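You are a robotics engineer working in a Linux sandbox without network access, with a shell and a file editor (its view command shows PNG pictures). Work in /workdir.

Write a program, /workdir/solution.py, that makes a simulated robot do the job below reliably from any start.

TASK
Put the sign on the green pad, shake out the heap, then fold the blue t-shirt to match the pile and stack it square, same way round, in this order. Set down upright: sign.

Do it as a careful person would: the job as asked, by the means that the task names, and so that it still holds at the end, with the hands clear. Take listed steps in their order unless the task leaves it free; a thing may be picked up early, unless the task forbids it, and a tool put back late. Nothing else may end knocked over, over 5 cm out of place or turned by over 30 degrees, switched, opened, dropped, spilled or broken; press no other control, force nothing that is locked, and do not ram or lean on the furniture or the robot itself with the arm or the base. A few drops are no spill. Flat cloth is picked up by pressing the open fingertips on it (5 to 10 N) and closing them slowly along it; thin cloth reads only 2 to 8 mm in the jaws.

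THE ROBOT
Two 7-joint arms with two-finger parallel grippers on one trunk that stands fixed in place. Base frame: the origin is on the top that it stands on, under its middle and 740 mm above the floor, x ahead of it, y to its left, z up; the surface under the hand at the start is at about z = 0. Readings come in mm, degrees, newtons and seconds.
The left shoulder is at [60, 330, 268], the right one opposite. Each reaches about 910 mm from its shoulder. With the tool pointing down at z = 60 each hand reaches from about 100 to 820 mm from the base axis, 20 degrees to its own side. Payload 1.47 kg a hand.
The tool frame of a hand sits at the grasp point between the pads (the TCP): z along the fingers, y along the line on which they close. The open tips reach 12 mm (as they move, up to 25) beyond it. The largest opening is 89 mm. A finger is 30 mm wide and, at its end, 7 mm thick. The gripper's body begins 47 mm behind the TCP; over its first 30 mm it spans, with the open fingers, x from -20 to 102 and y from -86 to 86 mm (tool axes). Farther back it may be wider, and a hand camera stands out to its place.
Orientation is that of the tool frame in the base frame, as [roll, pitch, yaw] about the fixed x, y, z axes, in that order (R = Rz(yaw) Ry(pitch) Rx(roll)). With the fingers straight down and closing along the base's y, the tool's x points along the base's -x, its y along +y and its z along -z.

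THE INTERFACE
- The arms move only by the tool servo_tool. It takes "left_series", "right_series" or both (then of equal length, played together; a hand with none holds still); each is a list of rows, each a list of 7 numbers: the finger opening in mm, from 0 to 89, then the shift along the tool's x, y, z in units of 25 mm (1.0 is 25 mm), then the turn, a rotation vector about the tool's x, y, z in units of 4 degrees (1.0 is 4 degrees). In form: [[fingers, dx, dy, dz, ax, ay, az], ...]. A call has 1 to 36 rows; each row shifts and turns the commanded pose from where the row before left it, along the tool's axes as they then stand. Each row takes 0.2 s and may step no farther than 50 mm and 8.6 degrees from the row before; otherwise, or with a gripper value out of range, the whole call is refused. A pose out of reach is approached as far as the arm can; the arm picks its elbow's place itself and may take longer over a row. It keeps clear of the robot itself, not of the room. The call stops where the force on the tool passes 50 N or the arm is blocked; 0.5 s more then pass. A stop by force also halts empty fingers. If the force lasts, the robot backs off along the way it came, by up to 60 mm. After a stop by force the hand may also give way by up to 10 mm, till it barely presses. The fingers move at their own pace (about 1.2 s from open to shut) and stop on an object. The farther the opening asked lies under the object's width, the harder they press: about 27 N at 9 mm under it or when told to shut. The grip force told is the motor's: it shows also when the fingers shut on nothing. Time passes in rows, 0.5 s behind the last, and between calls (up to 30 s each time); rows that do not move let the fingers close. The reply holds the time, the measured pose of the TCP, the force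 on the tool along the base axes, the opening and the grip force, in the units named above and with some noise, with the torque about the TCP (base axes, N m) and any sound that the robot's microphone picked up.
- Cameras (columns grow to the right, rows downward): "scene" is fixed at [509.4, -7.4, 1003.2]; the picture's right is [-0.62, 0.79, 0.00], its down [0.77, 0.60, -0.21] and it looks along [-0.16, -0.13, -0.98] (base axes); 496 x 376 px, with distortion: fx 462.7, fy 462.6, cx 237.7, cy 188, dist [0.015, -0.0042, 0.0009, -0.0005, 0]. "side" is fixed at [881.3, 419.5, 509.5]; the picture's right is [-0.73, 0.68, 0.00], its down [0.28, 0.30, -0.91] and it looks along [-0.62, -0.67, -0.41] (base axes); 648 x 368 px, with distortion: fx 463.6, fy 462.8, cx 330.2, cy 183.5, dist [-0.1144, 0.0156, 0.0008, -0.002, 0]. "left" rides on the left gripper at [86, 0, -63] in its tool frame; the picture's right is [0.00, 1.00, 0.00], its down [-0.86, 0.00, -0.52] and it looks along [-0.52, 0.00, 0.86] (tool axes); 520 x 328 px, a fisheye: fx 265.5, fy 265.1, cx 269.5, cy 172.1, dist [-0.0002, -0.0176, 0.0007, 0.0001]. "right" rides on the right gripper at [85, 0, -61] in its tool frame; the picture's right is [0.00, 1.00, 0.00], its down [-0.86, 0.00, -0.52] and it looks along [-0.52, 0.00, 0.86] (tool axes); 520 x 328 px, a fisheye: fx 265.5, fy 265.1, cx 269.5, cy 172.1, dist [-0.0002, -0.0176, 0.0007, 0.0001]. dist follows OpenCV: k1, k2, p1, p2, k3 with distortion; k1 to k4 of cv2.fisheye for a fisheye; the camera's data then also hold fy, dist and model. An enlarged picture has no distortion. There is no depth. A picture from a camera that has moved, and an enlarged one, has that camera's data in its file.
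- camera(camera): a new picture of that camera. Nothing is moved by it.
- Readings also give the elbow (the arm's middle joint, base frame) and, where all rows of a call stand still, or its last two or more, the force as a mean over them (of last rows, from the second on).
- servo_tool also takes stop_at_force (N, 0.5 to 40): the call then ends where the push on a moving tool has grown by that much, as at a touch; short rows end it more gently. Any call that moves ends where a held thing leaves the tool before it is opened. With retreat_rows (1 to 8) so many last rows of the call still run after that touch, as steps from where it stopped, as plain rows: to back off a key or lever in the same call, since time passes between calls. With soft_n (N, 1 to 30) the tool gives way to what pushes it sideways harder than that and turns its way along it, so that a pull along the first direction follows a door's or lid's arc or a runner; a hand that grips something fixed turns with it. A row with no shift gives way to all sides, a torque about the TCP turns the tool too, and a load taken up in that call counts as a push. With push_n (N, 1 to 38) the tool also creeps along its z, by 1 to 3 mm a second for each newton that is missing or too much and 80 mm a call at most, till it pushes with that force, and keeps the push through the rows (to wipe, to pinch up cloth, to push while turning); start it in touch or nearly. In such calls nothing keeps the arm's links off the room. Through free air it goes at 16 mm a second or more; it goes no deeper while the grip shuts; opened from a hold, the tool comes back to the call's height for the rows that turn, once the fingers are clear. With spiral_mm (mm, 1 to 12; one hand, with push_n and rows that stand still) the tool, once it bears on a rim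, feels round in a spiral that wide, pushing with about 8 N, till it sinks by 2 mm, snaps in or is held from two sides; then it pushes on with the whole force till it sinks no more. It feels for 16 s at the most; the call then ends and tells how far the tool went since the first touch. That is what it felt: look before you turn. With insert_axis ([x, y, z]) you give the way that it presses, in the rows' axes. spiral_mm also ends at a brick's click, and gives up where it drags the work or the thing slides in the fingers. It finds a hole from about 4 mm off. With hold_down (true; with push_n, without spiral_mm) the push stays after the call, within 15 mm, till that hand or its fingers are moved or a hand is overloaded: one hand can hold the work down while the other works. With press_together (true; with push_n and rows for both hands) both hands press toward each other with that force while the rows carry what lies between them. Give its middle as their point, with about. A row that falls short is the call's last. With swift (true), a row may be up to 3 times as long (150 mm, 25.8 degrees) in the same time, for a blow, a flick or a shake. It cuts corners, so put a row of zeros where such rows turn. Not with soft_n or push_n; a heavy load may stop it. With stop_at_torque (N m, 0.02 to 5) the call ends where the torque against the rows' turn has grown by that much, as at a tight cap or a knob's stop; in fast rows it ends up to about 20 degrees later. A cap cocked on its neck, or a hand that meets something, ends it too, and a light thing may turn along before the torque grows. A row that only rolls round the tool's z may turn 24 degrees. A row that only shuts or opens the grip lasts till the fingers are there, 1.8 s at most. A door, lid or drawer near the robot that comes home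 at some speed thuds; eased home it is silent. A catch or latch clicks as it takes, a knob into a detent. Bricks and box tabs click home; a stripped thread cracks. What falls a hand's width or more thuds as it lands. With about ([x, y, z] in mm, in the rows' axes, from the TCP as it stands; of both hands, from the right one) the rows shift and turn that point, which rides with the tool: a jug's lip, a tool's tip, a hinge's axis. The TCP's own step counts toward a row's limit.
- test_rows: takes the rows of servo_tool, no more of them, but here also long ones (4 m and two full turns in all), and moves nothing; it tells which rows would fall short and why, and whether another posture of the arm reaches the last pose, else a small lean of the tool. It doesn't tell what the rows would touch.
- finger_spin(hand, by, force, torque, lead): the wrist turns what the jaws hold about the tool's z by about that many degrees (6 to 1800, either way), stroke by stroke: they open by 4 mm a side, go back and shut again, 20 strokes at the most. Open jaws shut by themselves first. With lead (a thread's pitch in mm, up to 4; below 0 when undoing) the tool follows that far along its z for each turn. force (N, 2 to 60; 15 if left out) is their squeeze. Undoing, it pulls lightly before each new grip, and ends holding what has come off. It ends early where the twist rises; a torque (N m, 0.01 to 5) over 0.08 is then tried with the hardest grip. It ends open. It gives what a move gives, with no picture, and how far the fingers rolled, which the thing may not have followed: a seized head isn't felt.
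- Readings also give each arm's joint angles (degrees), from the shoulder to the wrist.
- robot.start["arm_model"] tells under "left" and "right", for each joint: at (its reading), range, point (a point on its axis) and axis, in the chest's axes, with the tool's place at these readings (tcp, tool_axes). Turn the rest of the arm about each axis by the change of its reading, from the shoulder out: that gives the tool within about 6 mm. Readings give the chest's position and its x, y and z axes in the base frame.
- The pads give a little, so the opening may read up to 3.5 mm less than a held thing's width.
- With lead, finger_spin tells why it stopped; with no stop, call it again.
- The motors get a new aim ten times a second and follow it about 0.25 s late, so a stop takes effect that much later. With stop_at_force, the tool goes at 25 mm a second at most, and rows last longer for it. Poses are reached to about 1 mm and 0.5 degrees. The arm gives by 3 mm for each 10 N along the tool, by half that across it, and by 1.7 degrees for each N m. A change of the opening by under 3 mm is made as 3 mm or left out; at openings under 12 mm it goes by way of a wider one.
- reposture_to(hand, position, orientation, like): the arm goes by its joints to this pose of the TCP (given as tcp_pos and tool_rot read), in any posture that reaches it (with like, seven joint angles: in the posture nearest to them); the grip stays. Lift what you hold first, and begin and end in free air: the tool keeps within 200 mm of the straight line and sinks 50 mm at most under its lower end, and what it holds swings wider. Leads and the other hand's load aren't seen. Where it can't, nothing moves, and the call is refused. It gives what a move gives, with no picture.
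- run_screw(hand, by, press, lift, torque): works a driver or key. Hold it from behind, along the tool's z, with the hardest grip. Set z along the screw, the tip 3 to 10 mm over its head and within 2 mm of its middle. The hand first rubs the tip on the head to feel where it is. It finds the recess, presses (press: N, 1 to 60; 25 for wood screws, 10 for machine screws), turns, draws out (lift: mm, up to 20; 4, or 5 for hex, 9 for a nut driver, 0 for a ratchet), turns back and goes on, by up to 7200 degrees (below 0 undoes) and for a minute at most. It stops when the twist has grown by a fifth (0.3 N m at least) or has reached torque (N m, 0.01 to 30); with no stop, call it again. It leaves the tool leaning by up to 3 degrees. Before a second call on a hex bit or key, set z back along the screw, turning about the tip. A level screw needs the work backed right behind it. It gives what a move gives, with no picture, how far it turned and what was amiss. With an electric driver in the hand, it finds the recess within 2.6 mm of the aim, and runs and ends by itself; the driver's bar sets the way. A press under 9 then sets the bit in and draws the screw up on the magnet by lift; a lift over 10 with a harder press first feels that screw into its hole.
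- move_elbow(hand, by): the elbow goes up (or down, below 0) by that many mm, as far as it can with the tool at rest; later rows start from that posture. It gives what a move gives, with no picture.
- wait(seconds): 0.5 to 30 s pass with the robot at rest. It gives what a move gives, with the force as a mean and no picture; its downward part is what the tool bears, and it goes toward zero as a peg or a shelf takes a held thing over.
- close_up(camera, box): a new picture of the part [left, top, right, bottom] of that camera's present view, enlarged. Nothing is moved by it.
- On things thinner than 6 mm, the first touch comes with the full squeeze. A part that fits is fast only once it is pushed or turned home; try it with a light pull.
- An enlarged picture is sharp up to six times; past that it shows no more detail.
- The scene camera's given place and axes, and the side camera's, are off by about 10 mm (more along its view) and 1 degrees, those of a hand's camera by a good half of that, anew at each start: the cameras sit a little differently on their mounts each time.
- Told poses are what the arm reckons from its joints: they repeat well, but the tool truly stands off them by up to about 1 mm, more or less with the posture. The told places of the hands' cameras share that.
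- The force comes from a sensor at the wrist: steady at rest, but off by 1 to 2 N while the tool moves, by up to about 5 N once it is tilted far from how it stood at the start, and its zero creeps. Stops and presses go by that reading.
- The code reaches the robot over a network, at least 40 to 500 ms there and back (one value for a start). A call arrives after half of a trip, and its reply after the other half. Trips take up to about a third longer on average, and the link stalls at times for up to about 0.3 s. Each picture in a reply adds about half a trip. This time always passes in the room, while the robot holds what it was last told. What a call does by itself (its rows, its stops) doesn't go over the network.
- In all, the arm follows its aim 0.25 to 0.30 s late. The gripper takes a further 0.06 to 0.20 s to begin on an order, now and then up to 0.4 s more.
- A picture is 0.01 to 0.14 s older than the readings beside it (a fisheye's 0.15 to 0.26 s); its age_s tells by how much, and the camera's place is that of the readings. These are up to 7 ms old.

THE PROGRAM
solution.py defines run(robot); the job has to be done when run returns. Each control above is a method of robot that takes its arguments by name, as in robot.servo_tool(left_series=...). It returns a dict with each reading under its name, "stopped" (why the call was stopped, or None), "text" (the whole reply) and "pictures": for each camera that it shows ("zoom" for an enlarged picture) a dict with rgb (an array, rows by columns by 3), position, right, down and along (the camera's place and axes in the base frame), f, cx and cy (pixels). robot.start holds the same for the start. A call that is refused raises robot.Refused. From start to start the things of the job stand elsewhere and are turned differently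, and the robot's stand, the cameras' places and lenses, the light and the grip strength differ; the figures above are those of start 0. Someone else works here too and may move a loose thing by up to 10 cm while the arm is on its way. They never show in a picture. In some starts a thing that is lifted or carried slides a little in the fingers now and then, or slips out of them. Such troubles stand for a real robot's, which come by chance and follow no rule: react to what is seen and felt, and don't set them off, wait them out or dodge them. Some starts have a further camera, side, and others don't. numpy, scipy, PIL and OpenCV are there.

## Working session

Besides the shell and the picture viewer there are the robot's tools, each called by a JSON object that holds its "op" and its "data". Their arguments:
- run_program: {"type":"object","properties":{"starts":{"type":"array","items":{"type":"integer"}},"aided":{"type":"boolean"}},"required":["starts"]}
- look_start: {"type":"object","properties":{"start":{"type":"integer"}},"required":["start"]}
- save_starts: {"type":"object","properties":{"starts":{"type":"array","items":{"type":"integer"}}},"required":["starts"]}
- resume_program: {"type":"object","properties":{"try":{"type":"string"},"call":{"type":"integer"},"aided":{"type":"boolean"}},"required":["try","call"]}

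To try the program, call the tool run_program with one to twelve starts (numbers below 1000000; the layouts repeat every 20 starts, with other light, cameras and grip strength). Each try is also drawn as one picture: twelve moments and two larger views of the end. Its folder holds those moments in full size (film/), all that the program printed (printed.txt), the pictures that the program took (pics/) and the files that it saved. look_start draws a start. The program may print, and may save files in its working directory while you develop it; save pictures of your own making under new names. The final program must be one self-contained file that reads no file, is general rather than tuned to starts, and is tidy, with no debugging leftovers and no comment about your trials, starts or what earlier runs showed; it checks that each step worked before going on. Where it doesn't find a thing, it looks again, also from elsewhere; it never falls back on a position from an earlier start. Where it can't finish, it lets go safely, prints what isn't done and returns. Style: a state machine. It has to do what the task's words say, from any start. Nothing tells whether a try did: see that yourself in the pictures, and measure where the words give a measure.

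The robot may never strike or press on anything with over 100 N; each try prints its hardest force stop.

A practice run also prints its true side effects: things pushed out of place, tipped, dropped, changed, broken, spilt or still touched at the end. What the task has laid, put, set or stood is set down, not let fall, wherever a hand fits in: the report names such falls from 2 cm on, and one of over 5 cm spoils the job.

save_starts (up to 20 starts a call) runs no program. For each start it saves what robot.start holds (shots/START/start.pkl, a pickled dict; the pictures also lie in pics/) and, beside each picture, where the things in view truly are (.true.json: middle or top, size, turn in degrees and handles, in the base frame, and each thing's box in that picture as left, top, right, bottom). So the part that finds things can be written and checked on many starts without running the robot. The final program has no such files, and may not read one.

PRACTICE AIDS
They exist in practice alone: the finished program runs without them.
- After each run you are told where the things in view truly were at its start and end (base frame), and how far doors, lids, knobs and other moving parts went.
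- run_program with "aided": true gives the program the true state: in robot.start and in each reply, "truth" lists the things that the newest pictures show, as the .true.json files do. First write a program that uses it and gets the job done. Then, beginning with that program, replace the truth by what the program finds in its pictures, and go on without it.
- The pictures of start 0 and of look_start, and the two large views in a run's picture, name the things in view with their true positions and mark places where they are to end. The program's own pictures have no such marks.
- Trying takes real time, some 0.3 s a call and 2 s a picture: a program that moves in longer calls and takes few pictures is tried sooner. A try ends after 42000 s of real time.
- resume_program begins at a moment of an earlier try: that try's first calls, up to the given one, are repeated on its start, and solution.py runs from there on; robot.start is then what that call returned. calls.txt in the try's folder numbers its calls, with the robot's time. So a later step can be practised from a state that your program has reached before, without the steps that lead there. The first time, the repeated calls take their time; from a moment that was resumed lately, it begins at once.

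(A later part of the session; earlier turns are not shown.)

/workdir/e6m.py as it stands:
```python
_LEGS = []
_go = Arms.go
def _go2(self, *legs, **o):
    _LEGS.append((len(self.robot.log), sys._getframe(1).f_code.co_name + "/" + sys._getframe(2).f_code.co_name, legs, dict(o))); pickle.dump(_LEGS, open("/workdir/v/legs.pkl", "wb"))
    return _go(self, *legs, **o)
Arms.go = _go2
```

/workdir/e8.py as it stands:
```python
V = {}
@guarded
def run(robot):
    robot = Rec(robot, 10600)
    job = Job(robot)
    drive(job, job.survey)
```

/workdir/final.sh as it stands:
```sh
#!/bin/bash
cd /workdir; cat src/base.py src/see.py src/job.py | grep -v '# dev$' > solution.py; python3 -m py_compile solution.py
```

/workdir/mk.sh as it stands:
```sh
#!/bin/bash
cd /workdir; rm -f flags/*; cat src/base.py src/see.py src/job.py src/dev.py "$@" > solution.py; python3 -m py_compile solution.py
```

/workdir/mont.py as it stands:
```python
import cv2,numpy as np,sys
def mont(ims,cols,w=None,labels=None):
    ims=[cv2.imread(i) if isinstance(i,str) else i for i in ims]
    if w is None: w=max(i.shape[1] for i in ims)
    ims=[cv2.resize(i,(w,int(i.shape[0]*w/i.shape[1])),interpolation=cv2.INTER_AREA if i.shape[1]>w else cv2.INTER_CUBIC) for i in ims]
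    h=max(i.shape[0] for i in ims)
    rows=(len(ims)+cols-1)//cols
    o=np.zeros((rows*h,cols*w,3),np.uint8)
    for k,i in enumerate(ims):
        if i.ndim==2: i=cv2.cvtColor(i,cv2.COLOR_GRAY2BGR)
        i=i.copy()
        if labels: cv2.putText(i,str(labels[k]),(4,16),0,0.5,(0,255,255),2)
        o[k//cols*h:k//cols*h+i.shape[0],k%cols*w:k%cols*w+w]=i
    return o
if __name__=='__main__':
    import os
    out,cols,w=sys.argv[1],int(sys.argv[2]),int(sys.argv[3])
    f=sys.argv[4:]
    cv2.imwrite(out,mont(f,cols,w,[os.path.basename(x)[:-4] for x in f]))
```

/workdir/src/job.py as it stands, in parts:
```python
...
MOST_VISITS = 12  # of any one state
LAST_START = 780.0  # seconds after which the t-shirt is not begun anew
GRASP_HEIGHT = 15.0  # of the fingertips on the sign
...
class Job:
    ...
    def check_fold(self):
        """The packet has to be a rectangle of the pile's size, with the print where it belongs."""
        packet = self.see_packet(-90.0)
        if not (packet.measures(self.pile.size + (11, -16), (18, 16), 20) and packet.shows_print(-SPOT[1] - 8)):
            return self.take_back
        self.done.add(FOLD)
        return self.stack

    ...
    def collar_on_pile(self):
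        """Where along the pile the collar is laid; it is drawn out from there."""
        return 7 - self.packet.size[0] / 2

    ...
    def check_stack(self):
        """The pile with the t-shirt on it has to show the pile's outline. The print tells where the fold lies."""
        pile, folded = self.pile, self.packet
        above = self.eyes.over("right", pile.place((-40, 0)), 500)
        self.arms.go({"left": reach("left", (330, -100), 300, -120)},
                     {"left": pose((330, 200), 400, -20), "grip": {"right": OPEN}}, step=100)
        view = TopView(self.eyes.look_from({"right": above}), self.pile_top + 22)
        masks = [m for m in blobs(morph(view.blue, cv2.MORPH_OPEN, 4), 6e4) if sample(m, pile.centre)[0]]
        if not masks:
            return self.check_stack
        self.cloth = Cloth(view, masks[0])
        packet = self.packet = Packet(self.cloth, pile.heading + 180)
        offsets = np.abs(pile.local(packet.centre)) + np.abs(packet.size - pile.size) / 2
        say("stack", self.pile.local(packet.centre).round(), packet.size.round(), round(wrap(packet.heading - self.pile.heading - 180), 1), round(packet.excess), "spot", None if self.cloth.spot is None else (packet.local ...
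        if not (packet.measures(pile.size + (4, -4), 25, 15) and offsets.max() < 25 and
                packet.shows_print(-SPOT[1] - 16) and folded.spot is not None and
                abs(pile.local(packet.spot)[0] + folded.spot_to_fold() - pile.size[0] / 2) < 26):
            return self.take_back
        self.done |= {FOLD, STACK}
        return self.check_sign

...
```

```bash
cd /workdir; grep -n "class Packet" -A48 src/see.py; grep -n "packet\|^.*pad \|stack" /tmp/m/start13/log.txt | head -12; grep -n "^SPOT\|^LENGTH" src/*.py
```

```text
255:class Packet(Box):
256-    """The rectangle of a partly or wholly folded t-shirt; its heading is toward the collar."""
257-
258-    def __init__(self, cloth, direction):
259-        for _ in range(3):
260-            points, normals = turned(cloth.outline, -direction), turned(cloth.outward, -direction)
261-            sides = [points[normals[:, 1] * side > 0.9] for side in (1, -1)]
262-            direction += math.degrees(np.mean([np.polyfit(*side.T, 1)[0] for side in sides if len(side) > 5] or 0))
263-        left, right = (np.median(side[:, 1]) for side in sides)
264-        top, bottom = points[:, 0].max(), np.median(points[normals[:, 0] < -0.9, 0])
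265-        super().__init__(turned([top + bottom, left + right], direction) / 2, (top - bottom, left - right), direction)
266-        self.excess = (np.abs(self.local(cloth.outline)) - self.size / 2).max()
267-        self.spot = cloth.spot
268-
269-    def measures(self, size, tolerance, excess):
270-        return (np.abs(self.size - size) < tolerance).all() and self.excess < excess
271-
272-    def shows_print(self, distance):
273-        """Whether the print's spot lies in the middle and that far below the collar."""
274-        return self.spot is not None and gap(self.spot, self.below_collar(distance)) < 20
275-
276-    def spot_to_fold(self):
277-        return self.local(self.spot)[0] + self.size[0] / 2
278-
279-    def below_collar(self, distance, aside=0.0):
280-        return self.place((self.size[0] / 2 - distance, aside))
281-
282-
283-class Eyes:
284-    """The hands' cameras, and what is learnt about their mounts."""
285-
286-    def __init__(self, arms):
287-        self.arms = arms
288-        self.fix = {h: np.zeros(6) for h in HANDS}
289-        self.table = {h: None for h in HANDS}
290-        self.mount = {}
291-        for h in HANDS:
292-            camera, r = Camera(arms.robot.start["pictures"][h]), arms.axes(h)
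293-            self.mount[h] = (r.T @ (camera.pos - arms.aim[h][:3]), camera.axes @ r)
294-
295-    def camera(self, hand, picture):
296-        camera = Camera(picture, self.fix[hand])
297-        if self.table[hand] is None:
298-            self.table[hand] = table_tone(camera)
299-        camera.table = table_tone(camera, self.table[hand])
300-        return camera
301-
302-    def look(self, hand):
303-        return self.camera(hand, self.arms.robot.camera(camera=hand)["pictures"][hand])
3:pad [ 616. -353.] [130.  46.] 87.4 pile [ 398. -419.] [379. 291.] -2.5
11:pad [ 603. -356.] [130.  46.] 87.4 pile [ 386. -421.] [380. 291.] -2.4
30:pad [ 602. -357.] [130.  44.] -90.0 pile [ 386. -421.] [380. 291.] -2.4
92:packet [350. 101.] [667. 262.] 88.9 2 spot None
101:packet [348.  -2.] [492. 262.] 88.9 3 spot None
113:packet [354.  17.] [370. 261.] -91.1 1 spot [-236.   -1.]
src/job.py:13:SPOT_TO_TOP = 9.0  # from the pile's print, which lies in a hollow, up to its highest point
src/see.py:11:LENGTH = 672.0
src/see.py:15:SPOT = vec(0, -236)
```

```bash
cd /workdir; sed -i 's/packet.measures(self.pile.size + (11, -16), (18, 16), 20)/packet.measures(self.pile.size + (9, -16), (22, 18), 20)/; s/ - pile.size\[0\] \/ 2) < 26):/ - pile.size[0] \/ 2) < 29):/' src/job.py; sed -n 293,400p src/job.py | grep -v '# dev$'; ./mk.sh e8.py e6m.py; timeout 200 python3 mock.py 13 | tail -3; grep -n "packet\|stack" /tmp/m/start13/log.txt | tail -4
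```

```text
    # Shaking out

    def study(self):
        """Looks at the loose t-shirt and chooses the next step."""
        self.done -= {SHAKE, FOLD, STACK}
        if self.arms.last["time"] > LAST_START:
            return self.finish
        lie = self.see_lie({"left": (400, 260), "right": (400, -40)})
        if lie:
            if abs(lie.turn) < 20 and lie.at_shoulders().shows((0, 0), 130) > 0.6 and lie.covered(110, -45, -610) > 0.97:
                return self.turn_over if lie.face_up else self.take_side
            if -20 < lie.turn < 75 and lie.shows((-SEAM, -60), 70) > 0.6:
                return self.take_side
        return self.take_tip

    def take_tip(self):
        """Takes the wearer's left sleeve by its end, or else what sticks out most."""
        lie, tips = self.lie, self.cloth.tips()
        if lie:
            ends = [SLEEVE_END * [side, 1] for side in ((1, -1) if lie.face_up else (-1, 1))]
            tips = [self.cloth.corner(lie.place(end), unit(lie.place(end) - lie.place(SPOT)))
                    for end in ends if lie.shows(end, 60) > 0.7] + tips
        return self.hang_by(*next((tip for tip in tips if within_reach("left", tip[0])), tips[0]))

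    def hang_by(self, xy, inward, surface=0.0):
        out = radial("left", xy)
        twist = out + wrap(heading(inward) - out)
        twist, self.rope_twist = (twist, -80) if abs(twist - out) < 132 else (out + wrap(twist - out, 180), 100)
        self.arms.go({"right": pose((300, min(xy[1] - 300, -420)), 420, -20), "step": 110})
        for h in HANDS:
            self.arms.unwind(h)
        return self.draw_out if self.pinch({"left": on_table("left", xy, twist, surface)}, clear=180) else self.recover

    def draw_out(self):
        """Lets the t-shirt hang from one hand, shakes it and draws it out on the table like a rope."""
        arms = self.arms
        hand = "left" if self.holds("left") else "right"
        other, side = OTHER[hand], SIDE[hand]
        twist = self.rope_twist if hand == "left" else np.clip(arms.aim[hand][3], -100, 100)
        top = {hand: reach(hand, (LANE, 60 * side), 1020, twist - 50 * side)}
        self.carry({hand: arms.at_height(hand, max(arms.aim[hand][2], 250)), "step": 80},
                   {**top, other: pose((330, -400 * side), 420, -10 * side), "step": 100}, *shake(top))
        first, last = (-180, 460) if hand == "left" else (300, -220)
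        self.carry({hand: reach(hand, (LANE, first), 800, twist - 50 * side)},
                   {hand: reach(hand, (LANE, first + 50 * side), 690, twist - 50 * side)},
                   {hand: reach(hand, (LANE, last), 350, twist)}, step=80)
        return self.take_end

    def take_end(self):
        """The free hand takes the end that hung lowest: the corner across from the one that is held."""
        holder = "left" if self.holds("left") else "right"
        hand, held = OTHER[holder], self.arms.aim[holder]
        cloth = self.see_cloth({hand: (LANE, held[1] - SIDE[holder] * 440)}, 440)
        xy, inward = cloth.grab(max(cloth.outline, key=lambda p: gap(p, held) * (SIDE[holder] * (held[1] - p[1]) > 0)))
        if self.pinch({hand: on_table(hand, xy, twist_for(hand, xy, heading(inward)))}):
            return self.spread
        return self.take_end if self.visits["take_end"] % 3 else self.draw_out

    def spread(self):
        """Shakes the t-shirt between both hands, first aslant so that no sleeve stays draped over it,
        and lays it away from the robot. A short span shows that the hands hold the wrong parts."""
        arms = self.arms
        twists, span = [arms.aim[h][3] for h in HANDS], self.span() + 50
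        aslant = pair(vec(430, 110), 650, span, twists, tilt=60)
        aslant["left"][4:] += 45 * toward(-80)
        self.carry({h: arms.at_height(h, max(arms.aim[h][2], 250)) for h in HANDS}, aslant,
                   *shake({"right": aslant["right"]}), pair(vec(450, 110), 680, span + 10, twists), step=110)
        span = self.stretch(170)
        if span < 722 and self.visits["spread"] % 2:
            self.let_go("right")
            return self.draw_out
        y, far = span / 2 - 255, self.far_edge - 40
        self.carry(*shake(pair(vec(450, 110), 680, span, twists)),
                   pair(vec(205, y), 540, span - 10, twists), pair(vec(200, y), 480, span - 10, twists),
                   pair(vec(300, y), 405, span - 10, twists), pair(vec(far - 5, y), 120, span - 25, twists),
                   {**pair(vec(far, y), 25, span - 35, twists), "step": 45}, step=70)
        self.let_go("left")
        return self.take_shoulder

    def take_shoulder(self):
        """The left hand takes the shoulder on the side whose hem corner the right hand holds."""
        held = self.arms.aim["right"]
        lie = self.see_lie({"left": (330, 130)}, 480, lambda lie: gap(lie.place(HEM_CORNER * [-1, 1]), held) < 220)
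        grabs = lie and lie.shows((-SEAM, -60), 70) > 0.6 and self.line_grabs(left=self.on_shoulder(-SEAM))
        if not grabs:
            self.let_go("right")
            return self.study
        return self.lay_flat if self.pinch(grabs) else self.take_shoulder

    def take_side(self):
        """Takes a shoulder and the hem corner below it. The near pair keeps the same face up, the far pair turns it."""
        lie = self.lie
        for side in (1, -1) if lie.turn < 20 and not lie.face_up else (-1, 1):
            grabs = self.line_grabs(left=self.on_shoulder(side * SEAM))
            corner = self.hem_corner(side)
            xy, inward = self.cloth.grab(corner)
            if grabs and within_reach("right", xy) and gap(corner, lie.place(HEM_CORNER * [side, 1])) < 140:
                grabs["right"] = on_table("right", xy, twist_for("right", xy, heading(inward)))
                return self.lay_flat if self.pinch(grabs) else self.study
        return self.take_tip

    def lay_flat(self):
        """Shakes the t-shirt by one side and draws it over the table's far edge toward the robot."""
        arms = self.arms
All done.
mock end t 232 true fix {'left': [0.82, -1.39, 0.43, 0.28, 5.27, 1.54], 'right': [0.82, 0.01, -0.23, 2.32, 1.73, -1.43]}
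113:packet [354.  17.] [370. 261.] -91.1 1 spot [-236.   -1.]
114:== stack 1
129:== check_stack 1
132:stack [ 3. -3.] [369. 284.] 0.5 4 spot [-236.   -0.] [9. 7.]
```

```bash
cd /workdir; python3 - <<'E'
import pickle,numpy as np
np.set_printoptions(precision=0,suppress=True,linewidth=200)
for f in ('v/old13.pkl','v/legs.pkl'):
    L=pickle.load(open(f,'rb')); print(f,len(L),type(L[0]))
    print(str(L[95])[:400])
E
ls -d tries/*027* 027* */027* 2>/dev/null | head; grep -n "signal\|self.tone" src/base.py src/see.py src/job.py
```

```text
v/old13.pkl 82 <class 'tuple'>
runs/027_start0
runs/027_start13
runs/027_start17
runs/027_start18
runs/027_start3
runs/027_start6
src/base.py:8:from scipy import ndimage, optimize, signal, spatial
src/see.py:113:        self.tone = tone  # devTraceback (most recent call last):
  File "<stdin>", line 5, in <module>
IndexError: list index out of range
```

```bash
cd /workdir; grep -n "signal\." src/base.py src/see.py src/job.py | head -3; python3 - <<'E'
import pickle,numpy as np
np.set_printoptions(precision=0,suppress=True,linewidth=200)
def short(x):
    if isinstance(x,dict): return '{'+' '.join(f'{k[0] if k in("left","right") else k}:{short(v)}' for k,v in x.items())+'}'
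    if isinstance(x,np.ndarray): return ','.join(str(int(round(a))) for a in x)
    if isinstance(x,(list,tuple)): return '['+' | '.join(short(a) for a in x)+']'
    return str(round(x,1)) if isinstance(x,float) else str(x)
for f,a,b in (('v/old13.pkl',-19,-1),('v/legs.pkl',-19,-1)):
    L=pickle.load(open(f,'rb')); print(f,len(L))
    for l in L[a:b]: print('  ',short(l)[:430])
E
```

```text
v/old13.pkl 82
   [100 | carry/stack | [{l:337,-147,370,34,11,-17 r:452,-317,370,34,-11,17} | {l:510,-324,360,-2,1,-50 r:501,-529,360,-2,2,45} | {l:550,-326,325,-2,4,-53 r:541,-531,325,-2,2,45 step:20} | {rows:2}] | {}]
   [101 | carry/stack | [{l:550,-326,280,-2,2,-50 r:541,-531,280,-2,2,45} | {l:386,-319,161,-2,-24,-47 r:378,-524,161,-2,-20,49} | {l:340,-317,112,-2,-32,-47 r:332,-522,112,-2,-28,49 step:20} | {l:328,-316,86,-2,-34,-47 r:320,-521,86,-2,-30,49 step:20} | {l:322,-316,73,-2,-32,-47 r:314,-521,73,-2,-28,49 step:20}] | {step:35}]
   [102 | carry/stack | [{l:322,-316,68,-2,-12,-48 r:314,-521,68,-2,-8,48}] | {step:8}]
   [103 | stack/drive | [{grip:{l:21.8 r:21.8} rows:3} | {l:266,-313,72,-2,-12,-48 r:257,-519,72,-2,-8,48}] | {step:15}]
   [104 | stack/drive | [{grip:{l:0 r:0}}] | {}]
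   [105 | stack/drive | [{l:248,-313,72,-2,-22,-47 r:239,-518,72,-2,-18,49} | {l:248,-313,64,-2,-2,-48 r:239,-518,64,-2,2,48}] | {step:8}]
   [106 | stack/drive | [{grip:{l:21.8 r:21.8} rows:3} | {l:249,-268,68,-2,-2,-48 r:237,-563,68,-2,2,48 step:12} | {l:250,-254,144,-2,-2,-48 r:236,-576,144,-2,2,48}] | {}]
   [107 | check_stack/drive | [{l:330,-100,300,-120,0,0} | {l:330,200,400,-20,0,0 grip:{r:89.0}}] | {step:100}]
   [108 | look_from/check_stack | [{r:370,-427,500,-17,16,-5 step:110} | {rows:2}] | {}]
   [110 | look_at_sign/check_sign | [{r:610,-357,160,88,0,0 grip:{r:70} step:110} | {rows:3}] | {}]
   [112 | look_from/look_at_pile | [{r:385,-413,430,-14,23,-6 grip:{r:89.0} step:110} | {rows:2}] | {}]
   [114 | hang_by/take_back | [{r:300,-598,420,-20,0,0 step:110}] | {}]
   [115 | pinch/hang_by | [{l:255,-298,230,-57,1,-4 grip:{l:50.0} step:100} | {rows:1} | {l:255,-298,50,-57,0,0 step:40}] | {}]
   [116 | pinch/hang_by | [{grip:{l:50.0}} | {grip:{l:50.0}} | {grip:{l:25.0}} | {grip:{l:0.0}}] | {push_n:6}]
   [117 | carry/draw_out | [{l:255,-298,250,-57,1,-4 step:80} | {l:420,60,1020,-130,93,-70 r:330,-400,420,-10,0,0 step:100} | {rows:1} | {l:420,60,890,-130,93,-70 step:140} | {l:420,60,1020,-130,93,-70 step:140} | {l:420,60,890,-130,93,-70 step:140} | {l:420,60,1020,-130,93,-70 step:140} | {rows:2}] | {}]
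   [118 | carry/draw_out | [{l:420,-180,800,-130,46,-65} | {l:420,-130,690,-130,33,-43} | {l:420,460,350,-80,0,0}] | {step:80}]
   [119 | look_from/look_down | [{r:389,-10,440,44,17,17 step:110} | {rows:2}] | {}]
   [121 | pinch/take_end | [{r:560,-620,104,54,0,0 grip:{r:50.0} step:100} | {rows:1} | {r:560,-620,4,54,0,0 step:40}] | {}]
v/legs.pkl 75
   [90 | carry/fold_collar | [{l:255,271,311,-1,0,0 r:452,267,311,-1,11,17} | {l:253,135,241,-1,0,0 r:450,131,241,-1,0,0} | {l:250,22,138,-1,0,0 r:447,18,138,-1,0,0} | {l:249,-42,58,-1,0,0 r:446,-46,58,-1,0,0} | {l:249,-63,22,-1,0,0 r:446,-67,22,-1,0,0}] | {step:35}]
   [91 | let_go/fold_collar | [{grip:{l:40 r:40} rows:3} | {l:249,-73,21,-1,0,-9 r:446,-77,21,-1,0,-9 step:22} | {l:247,-163,21,-1,-1,-30 r:444,-167,21,-1,-1,-30 step:22} | {l:247,-163,111,-1,0,0 r:444,-167,111,-1,0,0}] | {}]
   [92 | look_from/look_down | [{l:379,250,520,-14,14,-4 r:310,-71,520,46,17,17 step:110} | {rows:2}] | {}]
   [95 | look_from/look_at_pile | [{r:385,-413,430,-14,23,-6 grip:{r:89.0} step:110} | {rows:2}] | {}]
   [97 | pinch/stack | [{l:250,-49,111,89,0,0 r:455,-53,111,89,0,0 grip:{l:78 r:78} step:100} | {rows:1} | {l:250,-49,29,89,11,0 r:455,-53,29,89,-11,0 step:42} | {l:250,-49,11,89,11,0 r:455,-53,11,89,-11,0 step:9.5}] | {}]
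   [98 | pinch/stack | [{grip:{l:78 r:78}} | {grip:{l:78 r:78}} | {grip:{l:78 r:78}} | {grip:{l:58.5 r:58.5}} | {grip:{l:39.0 r:39.0}} | {grip:{l:39.0 r:39.0}} | {grip:{l:19.5 r:19.5}} | {grip:{l:19.5 r:19.5}} | {grip:{l:0 r:0}}] | {push_n:8}]
   [99 | carry/stack | [{l:250,-49,70,89,12,0 r:455,-53,70,89,-12,0} | {l:252,41,360,89,15,0 r:457,37,360,89,-11,4}] | {step:40}]
   [100 | carry/stack | [{l:337,-147,370,34,11,-17 r:452,-317,370,34,-11,17} | {l:514,-324,360,-2,2,-50 r:505,-529,360,-2,2,45} | {l:554,-326,325,-2,4,-53 r:545,-531,325,-2,2,45 step:20} | {rows:5}] | {}]
   [101 | carry/stack | [{l:554,-326,280,-2,3,-51 r:545,-531,280,-2,2,45} | {l:393,-319,161,-2,-24,-47 r:385,-524,161,-2,-20,49} | {l:347,-317,112,-2,-32,-47 r:339,-522,112,-2,-28,49 step:20} | {l:335,-316,86,-2,-34,-47 r:327,-522,86,-2,-30,49 step:20} | {l:329,-316,73,-2,-32,-47 r:321,-521,73,-2,-28,49 step:20}] | {step:35}]
   [102 | carry/stack | [{l:329,-316,68,-2,-12,-48 r:321,-521,68,-2,-8,48}] | {step:8}]
   [103 | smooth/drive | [{grip:{l:21.8 r:21.8} rows:3} | {l:275,-314,72,-2,-12,-48 r:266,-519,72,-2,-8,48}] | {step:15}]
   [104 | smooth/drive | [{grip:{l:0 r:0}}] | {}]
   [105 | smooth/drive | [{l:259,-313,72,-2,-22,-47 r:250,-518,72,-2,-18,49} | {l:259,-313,64,-2,-2,-48 r:250,-518,64,-2,2,48}] | {step:8}]
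   [106 | smooth/drive | [{grip:{l:21.8 r:21.8} rows:3} | {l:256,-268,68,-2,-2,-48 r:244,-563,68,-2,2,48 step:12} | {l:256,-255,144,-2,-2,-48 r:242,-577,144,-2,2,48}] | {}]
   [107 | check_stack/drive | [{l:330,-100,300,-120,0,0} | {l:330,200,400,-20,0,0 grip:{r:89.0}}] | {step:100}]
   [108 | look_from/check_stack | [{r:370,-427,500,-17,16,-5 step:110} | {rows:2}] | {}]
   [110 | look_at_sign/check_sign | [{r:610,-357,160,88,0,0 grip:{r:70} step:110} | {rows:3}] | {}]
   [112 | look_from/look_at_pile | [{r:385,-413,430,-14,23,-6 grip:{r:89.0} step:110} | {rows:2}] | {}]
```

```bash
cd /workdir; sed -i 's/from scipy import ndimage, optimize, signal, spatial/from scipy import ndimage, optimize, spatial/' src/base.py; sed -i 's/return 7 - self.packet.size\[0\] \/ 2/return 4 - self.packet.size[0] \/ 2/' src/job.py; grep -n "signal" src/*.py; ./final.sh; sed -i 's/^LAST_START = 780.0/LAST_START = 150.0/' solution.py; grep -n "LAST_START" solution.py; grep -nE "\b(say|peek|picture|flag|log)\(|V\[|# dev|truth|open\(" solution.py; awk 'length>122' solution.py | wc -l; python3 -m pyflakes solution.py 2>&1 | head; (timeout 100 python3 mock.py 13 | tail -2) ; wc -l solution.py; cp solution.py v/sol028.py
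```

```text
576:LAST_START = 150.0  # seconds after which the t-shirt is not begun anew
859:        if self.arms.last["time"] > LAST_START:
1191:        if self.arms.last["time"] > LAST_START:
288:    r, g, b = np.moveaxis(np.log(np.maximum(rgb, 0) + 4), -1, 0)
0
python3.13: No module named pyflakes
All done.
mock end t 232 true fix {'left': [0.82, -1.39, 0.43, 0.28, 5.27, 1.54], 'right': [0.82, 0.01, -0.23, 2.32, 1.73, -1.43]}
1232 solution.py
```

{"op": "run_program", "data": {"starts": [101,102,104,105,107,108]}}

```text
start 101: the program ran to its end; ended at 298 s after 118 calls; force stops 0; side effects: none; picture: runs/028_start101/film.png
truly, at the start (base frame, mm): sign middle [573.0, -158.0, 20.0], turned 68.0 degrees; green pad top [585.0, -348.0, 6.0], turned 90.0 degrees; blue tour t-shirt middle [386.0, 15.0, 41.0], its own corners (two of the hem, then the upper outer ends) [[481.0, 28.0, 9.0], [378.0, -7.0, 1.0], [472.0, 122.0, 8.0], [461.0, -49.0, 1.0]], the middle of its top edge [280.0, 50.0, 4.0], 12% lying open; folded tour t-shirt middle [375.0, -426.0, 35.0], turned 91.0 degrees; folded tour t-shirt middle [369.0, -418.0, 15.0], turned 89.0 degrees; shirt board middle [410.0, -420.0, 3.0], turned 90.0 degrees
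truly, at the end (base frame, mm): sign middle [594.0, -348.0, 26.0], turned 90.0 degrees; green pad top [585.0, -348.0, 6.0], turned 90.0 degrees; blue tour t-shirt middle [393.0, -417.0, 60.0], its own corners (two of the hem, then the upper outer ends) [[293.0, -459.0, 56.0], [311.0, -404.0, 58.0], [361.0, -391.0, 55.0], [333.0, -497.0, 55.0]], the middle of its top edge [218.0, -423.0, 47.0], 29% lying open; folded tour t-shirt middle [375.0, -426.0, 35.0], turned 91.0 degrees; folded tour t-shirt middle [369.0, -418.0, 15.0], turned 89.0 degrees
truly, parts that move: brown shipping carton back bottom flap turns from 90 (shut) to 0 (open) degrees: 0 at the start, 0 to 0 on the way, 0 at the end; brown shipping carton front bottom flap turns from 90 (shut) to 0 (open) degrees: 0 at the start, 0 to 0 on the way, 0 at the end; brown shipping carton left bottom flap turns from 90 (shut) to 0 (open) degrees: 0 at the start, 0 to 0 on the way, 0 at the end
All done.

start 102: the program ran to its end; ended at 278 s after 118 calls; force stops 0; side effects: none; picture: runs/028_start102/film.png
truly, at the start (base frame, mm): sign middle [587.0, -161.0, 20.0], turned 78.0 degrees; green pad top [585.0, -348.0, 6.0], turned 90.0 degrees; blue tour t-shirt middle [374.0, 45.0, 41.0], its own corners (two of the hem, then the upper outer ends) [[279.0, 32.0, 9.0], [382.0, 67.0, 1.0], [288.0, -62.0, 8.0], [299.0, 109.0, 1.0]], the middle of its top edge [480.0, 11.0, 4.0], 12% lying open; folded tour t-shirt middle [375.0, -426.0, 35.0], turned 91.0 degrees; folded tour t-shirt middle [369.0, -418.0, 15.0], turned 89.0 degrees; shirt board middle [410.0, -420.0, 3.0], turned 90.0 degrees
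truly, at the end (base frame, mm): sign middle [595.0, -346.0, 26.0], turned 91.0 degrees; green pad top [585.0, -348.0, 6.0], turned 90.0 degrees; blue tour t-shirt middle [397.0, -424.0, 58.0], its own corners (two of the hem, then the upper outer ends) [[288.0, -467.0, 57.0], [303.0, -392.0, 57.0], [402.0, -410.0, 54.0], [330.0, -501.0, 54.0]], the middle of its top edge [216.0, -425.0, 48.0], 29% lying open; folded tour t-shirt middle [375.0, -425.0, 35.0], turned 91.0 degrees; folded tour t-shirt middle [369.0, -418.0, 15.0], turned 89.0 degrees
All done.

start 104: the program ran to its end; ended at 169 s after 83 calls; force stops 0; side effects: none; picture: runs/028_start104/film.png
truly, at the start (base frame, mm): sign middle [597.0, -135.0, 20.0], turned 98.0 degrees; green pad top [585.0, -336.0, 6.0], turned 91.0 degrees; blue tour t-shirt middle [386.0, 15.0, 41.0], its own corners (two of the hem, then the upper outer ends) [[481.0, 28.0, 9.0], [378.0, -7.0, 1.0], [472.0, 122.0, 8.0], [461.0, -49.0, 1.0]], the middle of its top edge [280.0, 50.0, 4.0], 12% lying open; folded tour t-shirt middle [376.0, -417.0, 35.0], turned 92.0 degrees; folded tour t-shirt middle [371.0, -411.0, 15.0], turned 90.0 degrees; shirt board middle [411.0, -411.0, 3.0], turned 91.0 degrees
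truly, at the end (base frame, mm): sign middle [593.0, -335.0, 26.0], turned 92.0 degrees; green pad top [585.0, -336.0, 6.0], turned 91.0 degrees; blue tour t-shirt middle [414.0, 161.0, 2.0], its own corners (two of the hem, then the upper outer ends) [[214.0, -197.0, 7.0], [619.0, -184.0, 2.0], [661.0, 316.0, -79.0], [345.0, 334.0, 5.0]], the middle of its top edge [393.0, 458.0, 2.0], 82% lying open; folded tour t-shirt middle [376.0, -417.0, 35.0], turned 92.0 degrees; folded tour t-shirt middle [371.0, -411.0, 15.0], turned 90.0 degrees; shirt board middle [411.0, -411.0, 3.0], turned 91.0 degrees; copper wire spool middle [-95.0, 440.0, 25.0], turned 110.0 degrees
truly, parts that move: brown shipping carton back bottom flap turns from 90 (shut) to 0 (open) degrees: 0 at the start, 0 to 0 on the way, 0 at the end; brown shipping carton back wall turns from 90 (shut) to 0 (open) degrees: 178 at the start, 178 to 178 on the way, 178 at the end; brown shipping carton left wall turns from 90 (shut) to 0 (open) degrees: 2 at the start, 2 to 2 on the way, 2 at the end; brown shipping carton left bottom flap turns from 90 (shut) to 0 (open) degrees: 0 at the start, 0 to 0 on the way, 0 at the end
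Not done: shake out the heap; fold the t-shirt; stack it on the pile

start 105: the program ran to its end; ended at 284 s after 118 calls; force stops 0; side effects: none; picture: runs/028_start105/film.png
truly, at the start (base frame, mm): sign middle [577.0, -152.0, 20.0], turned 113.0 degrees; green pad top [585.0, -348.0, 6.0], turned 90.0 degrees; blue tour t-shirt middle [386.0, 15.0, 41.0], its own corners (two of the hem, then the upper outer ends) [[481.0, 28.0, 9.0], [378.0, -7.0, 1.0], [472.0, 122.0, 8.0], [461.0, -49.0, 1.0]], the middle of its top edge [280.0, 50.0, 4.0], 12% lying open; folded tour t-shirt middle [375.0, -426.0, 35.0], turned 91.0 degrees; folded tour t-shirt middle [369.0, -418.0, 15.0], turned 89.0 degrees; shirt board middle [410.0, -420.0, 3.0], turned 90.0 degrees
truly, at the end (base frame, mm): sign middle [594.0, -345.0, 26.0], turned 90.0 degrees; green pad top [585.0, -348.0, 6.0], turned 90.0 degrees; blue tour t-shirt middle [391.0, -417.0, 59.0], its own corners (two of the hem, then the upper outer ends) [[295.0, -456.0, 55.0], [299.0, -401.0, 61.0], [366.0, -402.0, 51.0], [346.0, -460.0, 55.0]], the middle of its top edge [219.0, -426.0, 47.0], 29% lying open; folded tour t-shirt middle [375.0, -425.0, 35.0], turned 91.0 degrees; folded tour t-shirt middle [369.0, -418.0, 15.0], turned 89.0 degrees
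truly, parts that move: brown shipping carton back wall turns from 90 (shut) to 0 (open) degrees: 178 at the start, 178 to 178 on the way, 178 at the end; brown shipping carton left top flap turns from 90 (shut) to 0 (open) degrees: 0 at the start, 0 to 0 on the way, 0 at the end; brown shipping carton left wall turns from 90 (shut) to 0 (open) degrees: 2 at the start, 2 to 2 on the way, 2 at the end
All done.

start 107: the program ran to its end; ended at 271 s after 116 calls; force stops 0; side effects: none; picture: runs/028_start107/film.png
truly, at the start (base frame, mm): sign middle [600.0, -174.0, 20.0], turned 115.0 degrees; green pad top [590.0, -345.0, 6.0], turned 89.0 degrees; blue tour t-shirt middle [374.0, 45.0, 41.0], its own corners (two of the hem, then the upper outer ends) [[279.0, 32.0, 9.0], [382.0, 67.0, 1.0], [288.0, -62.0, 8.0], [299.0, 109.0, 1.0]], the middle of its top edge [480.0, 11.0, 4.0], 12% lying open; folded tour t-shirt middle [380.0, -420.0, 35.0], turned 91.0 degrees; folded tour t-shirt middle [374.0, -412.0, 15.0], turned 88.0 degrees; shirt board middle [414.0, -415.0, 3.0], turned 89.0 degrees
truly, at the end (base frame, mm): sign middle [600.0, -345.0, 26.0], turned 90.0 degrees; green pad top [590.0, -345.0, 6.0], turned 89.0 degrees; blue tour t-shirt middle [400.0, -412.0, 59.0], its own corners (two of the hem, then the upper outer ends) [[303.0, -444.0, 55.0], [320.0, -400.0, 58.0], [359.0, -304.0, 66.0], [354.0, -496.0, 57.0]], the middle of its top edge [226.0, -420.0, 47.0], 29% lying open; folded tour t-shirt middle [380.0, -420.0, 35.0], turned 91.0 degrees; folded tour t-shirt middle [374.0, -412.0, 15.0], turned 88.0 degrees
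truly, parts that move: brown shipping carton back wall turns from 90 (shut) to 0 (open) degrees: 178 at the start, 178 to 178 on the way, 178 at the end; brown shipping carton back bottom flap turns from 90 (shut) to 0 (open) degrees: 0 at the start, 0 to 0 on the way, 0 at the end; brown shipping carton left wall turns from 90 (shut) to 0 (open) degrees: 2 at the start, 2 to 2 on the way, 2 at the end; brown shipping carton front bottom flap turns from 90 (shut) to 0 (open) degrees: 0 at the start, 0 to 0 on the way, 0 at the end; brown shipping carton left bottom flap turns from 90 (shut) to 0 (open) degrees: 0 at the start, 0 to 0 on the way, 0 at the end
All done.

start 108: the program ran to its end; ended at 271 s after 118 calls; force stops 0; side effects: none; picture: runs/028_start108/film.png
truly, at the start (base frame, mm): sign middle [564.0, -157.0, 20.0], turned 75.0 degrees; green pad top [597.0, -350.0, 6.0], turned 87.0 degrees; blue tour t-shirt middle [386.0, 15.0, 41.0], its own corners (two of the hem, then the upper outer ends) [[481.0, 28.0, 9.0], [378.0, -7.0, 1.0], [472.0, 122.0, 8.0], [461.0, -49.0, 1.0]], the middle of its top edge [280.0, 50.0, 4.0], 12% lying open; folded tour t-shirt middle [384.0, -418.0, 35.0], turned 89.0 degrees; folded tour t-shirt middle [378.0, -408.0, 15.0], turned 86.0 degrees; shirt board middle [419.0, -414.0, 3.0], turned 87.0 degrees; patch plug middle [352.0, -616.0, 11.0], turned 90.0 degrees; pedal board middle [380.0, -40.0, -156.0], turned 90.0 degrees; patch plug middle [352.0, -656.0, 11.0], turned 90.0 degrees
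truly, at the end (base frame, mm): sign middle [605.0, -351.0, 26.0], turned 88.0 degrees; green pad top [597.0, -350.0, 6.0], turned 87.0 degrees; blue tour t-shirt middle [407.0, -407.0, 58.0], its own corners (two of the hem, then the upper outer ends) [[299.0, -461.0, 55.0], [319.0, -394.0, 56.0], [349.0, -337.0, 57.0], [355.0, -455.0, 54.0]], the middle of its top edge [227.0, -414.0, 47.0], 29% lying open; folded tour t-shirt middle [384.0, -418.0, 35.0], turned 89.0 degrees; folded tour t-shirt middle [378.0, -408.0, 15.0], turned 86.0 degrees; shirt board middle [419.0, -414.0, 3.0], turned 87.0 degrees
truly, parts that move: brown shipping carton back bottom flap turns from 90 (shut) to 0 (open) degrees: 0 at the start, 0 to 0 on the way, 0 at the end; brown shipping carton right bottom flap turns from 90 (shut) to 0 (open) degrees: -0 at the start, -0 to -0 on the way, -0 at the end; brown shipping carton back wall turns from 90 (shut) to 0 (open) degrees: 178 at the start, 178 to 178 on the way, 178 at the end; brown shipping carton back top flap turns from 90 (shut) to 0 (open) degrees: 0 at the start, 0 to 0 on the way, 0 at the end; brown shipping carton left top flap turns from 90 (shut) to 0 (open) degrees: 0 at the start, 0 to 0 on the way, 0 at the end; brown shipping carton left wall turns from 90 (shut) to 0 (open) degrees: 2 at the start, 2 to 2 on the way, 2 at the end; brown shipping carton front bottom flap turns from 90 (shut) to 0 (open) degrees: 0 at the start, 0 to 0 on the way, 0 at the end; brown shipping carton left bottom flap turns from 90 (shut) to 0 (open) degrees: 0 at the start, 0 to 0 on the way, 0 at the end
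All done.
```

```bash
cd /workdir; ls runs/028_start104 runs/028_start104/pics | head -70; cat runs/028_start104/calls.txt | tail -50 | cut -c1-160
```

```text
runs/028_start104:
calls.txt
film
film.png
pics
printed.txt
solution.py

runs/028_start104/pics:
000_left.json
000_left.png
000_right.json
000_right.png
000_scene.json
000_scene.png
000_side.json
000_side.png
002_left.json
002_left.png
003_right.json
003_right.png
006_left.json
006_left.png
007_right.json
007_right.png
009_left.json
009_left.png
010_right.json
010_right.png
012_left.json
012_left.png
013_right.json
013_right.png
016_left.json
016_left.png
017_right.json
017_right.png
019_left.json
019_left.png
020_right.json
020_right.png
023_left.json
023_left.png
024_right.json
024_right.png
026_right.json
026_right.png
029_right.json
029_right.png
039_right.json
039_right.png
042_right.json
042_right.png
044_left.json
044_left.png
045_right.json
045_right.png
057_right.json
057_right.png
068_left.json
068_left.png
080_left.json
080_left.png
081_right.json
081_right.png
090_left.json
090_left.png
091_right.json
091_right.png
095_left.json
34 41.3 s servo_tool
35 41.4 s camera
36 43.7 s servo_tool
37 43.8 s camera
38 44.0 s camera
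39 45.7 s reposture_to
40 48.5 s servo_tool
41 51.6 s servo_tool
42 54.9 s servo_tool
43 60.9 s servo_tool
44 65.5 s servo_tool
45 67.5 s servo_tool
46 67.6 s camera
47 70.4 s servo_tool
48 73.3 s servo_tool
49 80.4 s servo_tool
50 83.6 s servo_tool
51 90.2 s servo_tool
52 92.4 s servo_tool
53 94.7 s servo_tool
54 94.8 s camera
55 96.2 s reposture_to
56 99.4 s servo_tool
57 102.6 s servo_tool
58 105.1 s servo_tool
59 108.0 s servo_tool
60 115.2 s servo_tool
61 117.4 s servo_tool
62 119.5 s servo_tool
63 119.5 s camera
64 119.8 s camera
65 123.8 s servo_tool
66 127.3 s servo_tool
67 136.1 s servo_tool
68 137.1 s servo_tool
69 139.4 s servo_tool
70 141.4 s servo_tool
71 141.6 s camera
72 141.7 s camera
73 143.3 s reposture_to
74 146.2 s servo_tool
75 146.3 s camera
76 146.4 s camera
77 150.6 s servo_tool
78 153.8 s servo_tool
79 156.3 s servo_tool
80 157.9 s servo_tool
81 165.2 s servo_tool
82 167.5 s servo_tool
83 169.3 s servo_tool
```

View /workdir/runs/028_start104/film.png

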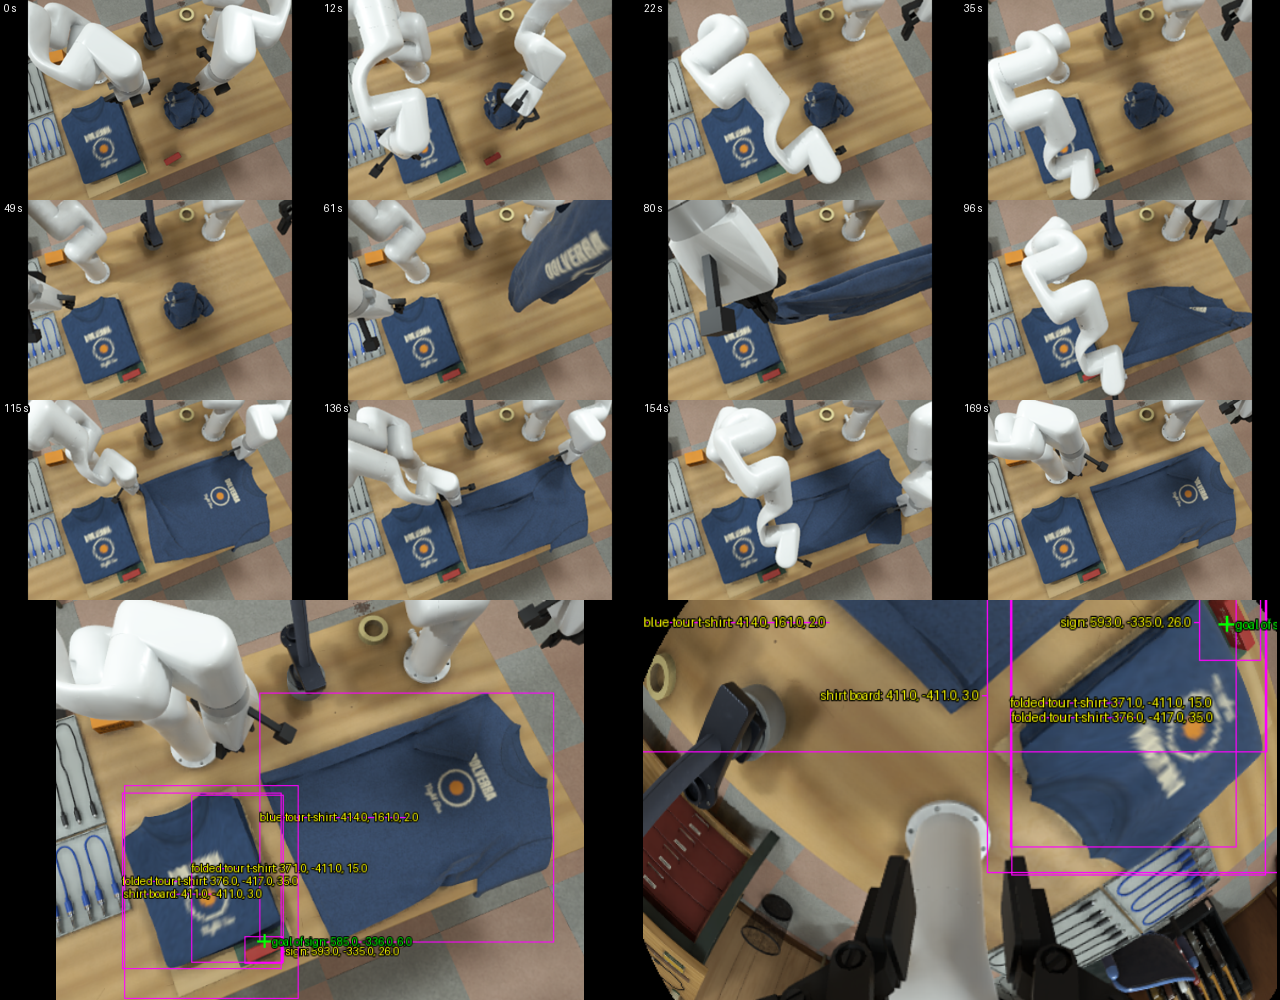

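```bash
cd /workdir; sed -n 398,436p src/job.py; cat tools.py | head -60; for s in 101 102 105 107 108; do ls runs/028_start$s/pics | grep png | tail -12 | tr '\n' ' '; echo; done; ls runs/028_start104/pics | grep png | tail -12 | tr '\n' ' '; ls runs/028_start104/film
```

```text
    def lay_flat(self):
        """Shakes the t-shirt by one side and draws it over the table's far edge toward the robot."""
        arms = self.arms
        twists = (-90, np.clip(arms.aim["right"][3] - self.lie.turn, -60, 90))

        def at(x, y, z, span, tilt=7):
            return pair(vec(x, y), z, span, twists, 88.5, tilt)
        self.carry({h: arms.at_height(h, 200) for h in HANDS}, at(480, 70, 680, self.span() + 30), step=90)
        span = self.stretch(110)
        x, y = self.far_edge + 55, self.beside_pile(span)
        self.carry(*shake(at(480, 70, 680, span)), at(x, y, 610, span), at(x, y, 130, span),
                   {**at(x - 175, y, 70, span, 0), "step": 50}, {**at(215, y, 20, span - 5, 0), "step": 50}, step=80)
        self.let_go(*HANDS)
        return self.study

    # Folding

    def turn_over(self):
        """Lifts the far fold line and lays the t-shirt face down with that side folded over."""
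        self.done.add(SHAKE)
        grabs = self.line_grabs(left=self.on_shoulder(WIDTH / 2 + 10), right=self.on_hem(1, HEM_CORNER[0] - WIDTH / 2))
        say("grabs", grabs and {h: (g[:2].round(), self.lie.local(g).round(), round(g[3])) for h, g in grabs.items()})  # dev
        if grabs is None:
            return self.take_side
        if not self.pinch(grabs, 40):
            return self.study
        start, span = self.between_hands(), self.span()
        twists = [self.arms.aim[h][3] - self.lie.turn for h in HANDS]
        far, y = self.far_edge + 55, self.beside_pile(span) + 18

        def at(x, z, extra=25):
            return pair(vec(x, y), z, span + extra, twists)
        self.carry(pair(start - [10, 0], 70, span + 10, twists), at(start[0] - 20, 330), at(560, 640),
                   *shake(at(560, 640)), at(far, 580), at(far, 140), {**at(far - 175, 80), "step": 50},
                   {**at(300, 40), "step": 50}, {**at(self.far_edge - 450, 16, 8), "step": 35}, step=80)
        self.let_go(*HANDS)
        return self.fold_side

    def near_crease(self):
import pickle,glob,os,sys,cv2,json,time,numpy as np
exec(open('/workdir/src/base.py').read()); exec(open('/workdir/src/see.py').read())
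from mont import mont
def cam(f,fix=np.zeros(6)):
    c=Camera(pickle.load(open(f,'rb')),fix); c.table=table_tone(c,table_tone(c)); return c
def ortho(c,z=0,x=(-200,800),y=(-700,800),s=1.5,grid=True):
    xs=np.arange(x[1],x[0],-s); ys=np.arange(y[1],y[0],-s)
    X,Y=np.meshgrid(xs,ys,indexing='ij')
    uv=c.project(np.stack([X,Y,np.full_like(X,z)],-1)).astype(np.float32)
    im=cv2.remap(np.ascontiguousarray(c.rgb[...,::-1]),uv[...,0],uv[...,1],cv2.INTER_CUBIC)
    if grid:
        for gx in range(int(np.ceil(x[0]/100))*100,x[1],100):
            for gy in range(int(np.ceil(y[0]/100))*100,y[1],100):
                p=(int((y[1]-gy)/s),int((x[1]-gx)/s)); cv2.circle(im,p,2,(0,255,255) if gx and gy else (0,0,255),-1)
    return im
def sheet(run,pat,out='v/a.jpg',cols=3,w=600):
    fs=[f for f in sorted(glob.glob(f'/workdir/runs/{run}/raw/*.pkl')) if any(p in os.path.basename(f) for p in pat) and '000_' not in f]
    cv2.imwrite(out,mont([np.ascontiguousarray(pickle.load(open(f,'rb'))['rgb'][...,::-1]) for f in fs],cols,w,[os.path.basename(f)[:-4] for f in fs]))
def draw(view,cloth=None,lie=None,pts=(),crop=(60,760,-620,560),s=1.0):
    u,w,br=np.moveaxis(view.tone+vec(-.6,-.19,5.0),-1,0); r=br-(u+w)/3
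    im=np.clip(np.exp(np.stack([r+u,r+w,r],-1))-4,0,255).astype(np.uint8)
    im=np.ascontiguousarray(cv2.resize(im,None,fx=s,fy=s,interpolation=cv2.INTER_CUBIC))
    P=lambda p:tuple(np.rint((cell(p)[::-1]+.5)*s-.5).astype(int).tolist())
    if cloth is not None:
        for p,f in zip(cloth.outline,cloth.free): cv2.circle(im,P(p),1 if s>1.4 else 0,(255,255,255) if f else (255,0,255),-1)
    if lie is not None:
        for p,m in zip(lie.place(MODEL),lie.met): cv2.circle(im,P(p),1,(0,255,0) if m else (0,0,255),-1)
    for k,p in enumerate(pts): cv2.circle(im,P(p),4,(0,255,255) if k==0 else (255,255,0),1)
    a=P((crop[0],crop[2])); b=P((crop[1],crop[3]))
    return np.ascontiguousarray(im[a[1]:b[1],a[0]:b[0]][::-1,::-1])
def fixes(run):
    return pickle.load(open(sorted(glob.glob(f'/workdir/runs/{run}/states/*'))[-1],'rb'))
def cams(run,*idx):
    s=fixes(run); out=[]
    for i in idx:
        f=glob.glob(f'/workdir/runs/{run}/raw/{i:03d}_*.pkl')[0]; h=f[:-4].split('_')[-1]
        c=Camera(pickle.load(open(f,'rb')),s['fix'].get(h,np.zeros(6))); c.table=table_tone(c,s['table'].get(h)); out.append(c)
    return out
def cloth_of(run,*idx,z=4):
    s=fixes(run)['job']; cs=cams(run,*idx); view=TopView(cs,z); on=GRID[...,0]<s['far_edge']; view.bare&=on
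    m=blobs(view.blue&on&~Box(*s['pile'][1:]).region(25),5000)[0]
    return cs,view,Cloth(view,m)
101_left.png 102_right.png 110_left.png 111_right.png 116_left.png 117_right.png 122_left.png 123_right.png 126_right.png 142_right.png 144_right.png 146_right.png 
101_left.png 102_right.png 110_left.png 111_right.png 116_left.png 117_right.png 122_left.png 123_right.png 126_right.png 142_right.png 144_right.png 146_right.png 
101_left.png 102_right.png 110_left.png 111_right.png 117_left.png 118_right.png 123_left.png 124_right.png 127_right.png 143_right.png 145_right.png 147_right.png 
099_left.png 100_right.png 108_left.png 109_right.png 115_left.png 116_right.png 121_left.png 122_right.png 124_right.png 140_right.png 142_right.png 144_right.png 
101_left.png 102_right.png 109_left.png 110_right.png 116_left.png 117_right.png 121_left.png 122_right.png 126_right.png 142_right.png 144_right.png 146_right.png 
039_right.png 042_right.png 044_left.png 045_right.png 057_right.png 068_left.png 080_left.png 081_right.png 090_left.png 091_right.png 095_left.png 096_right.png 00_0s.png
01_12s.png
02_22s.png
03_35s.png
04_49s.png
05_61s.png
06_80s.png
07_96s.png
08_115s.png
09_136s.png
10_154s.png
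11_169s.png
```

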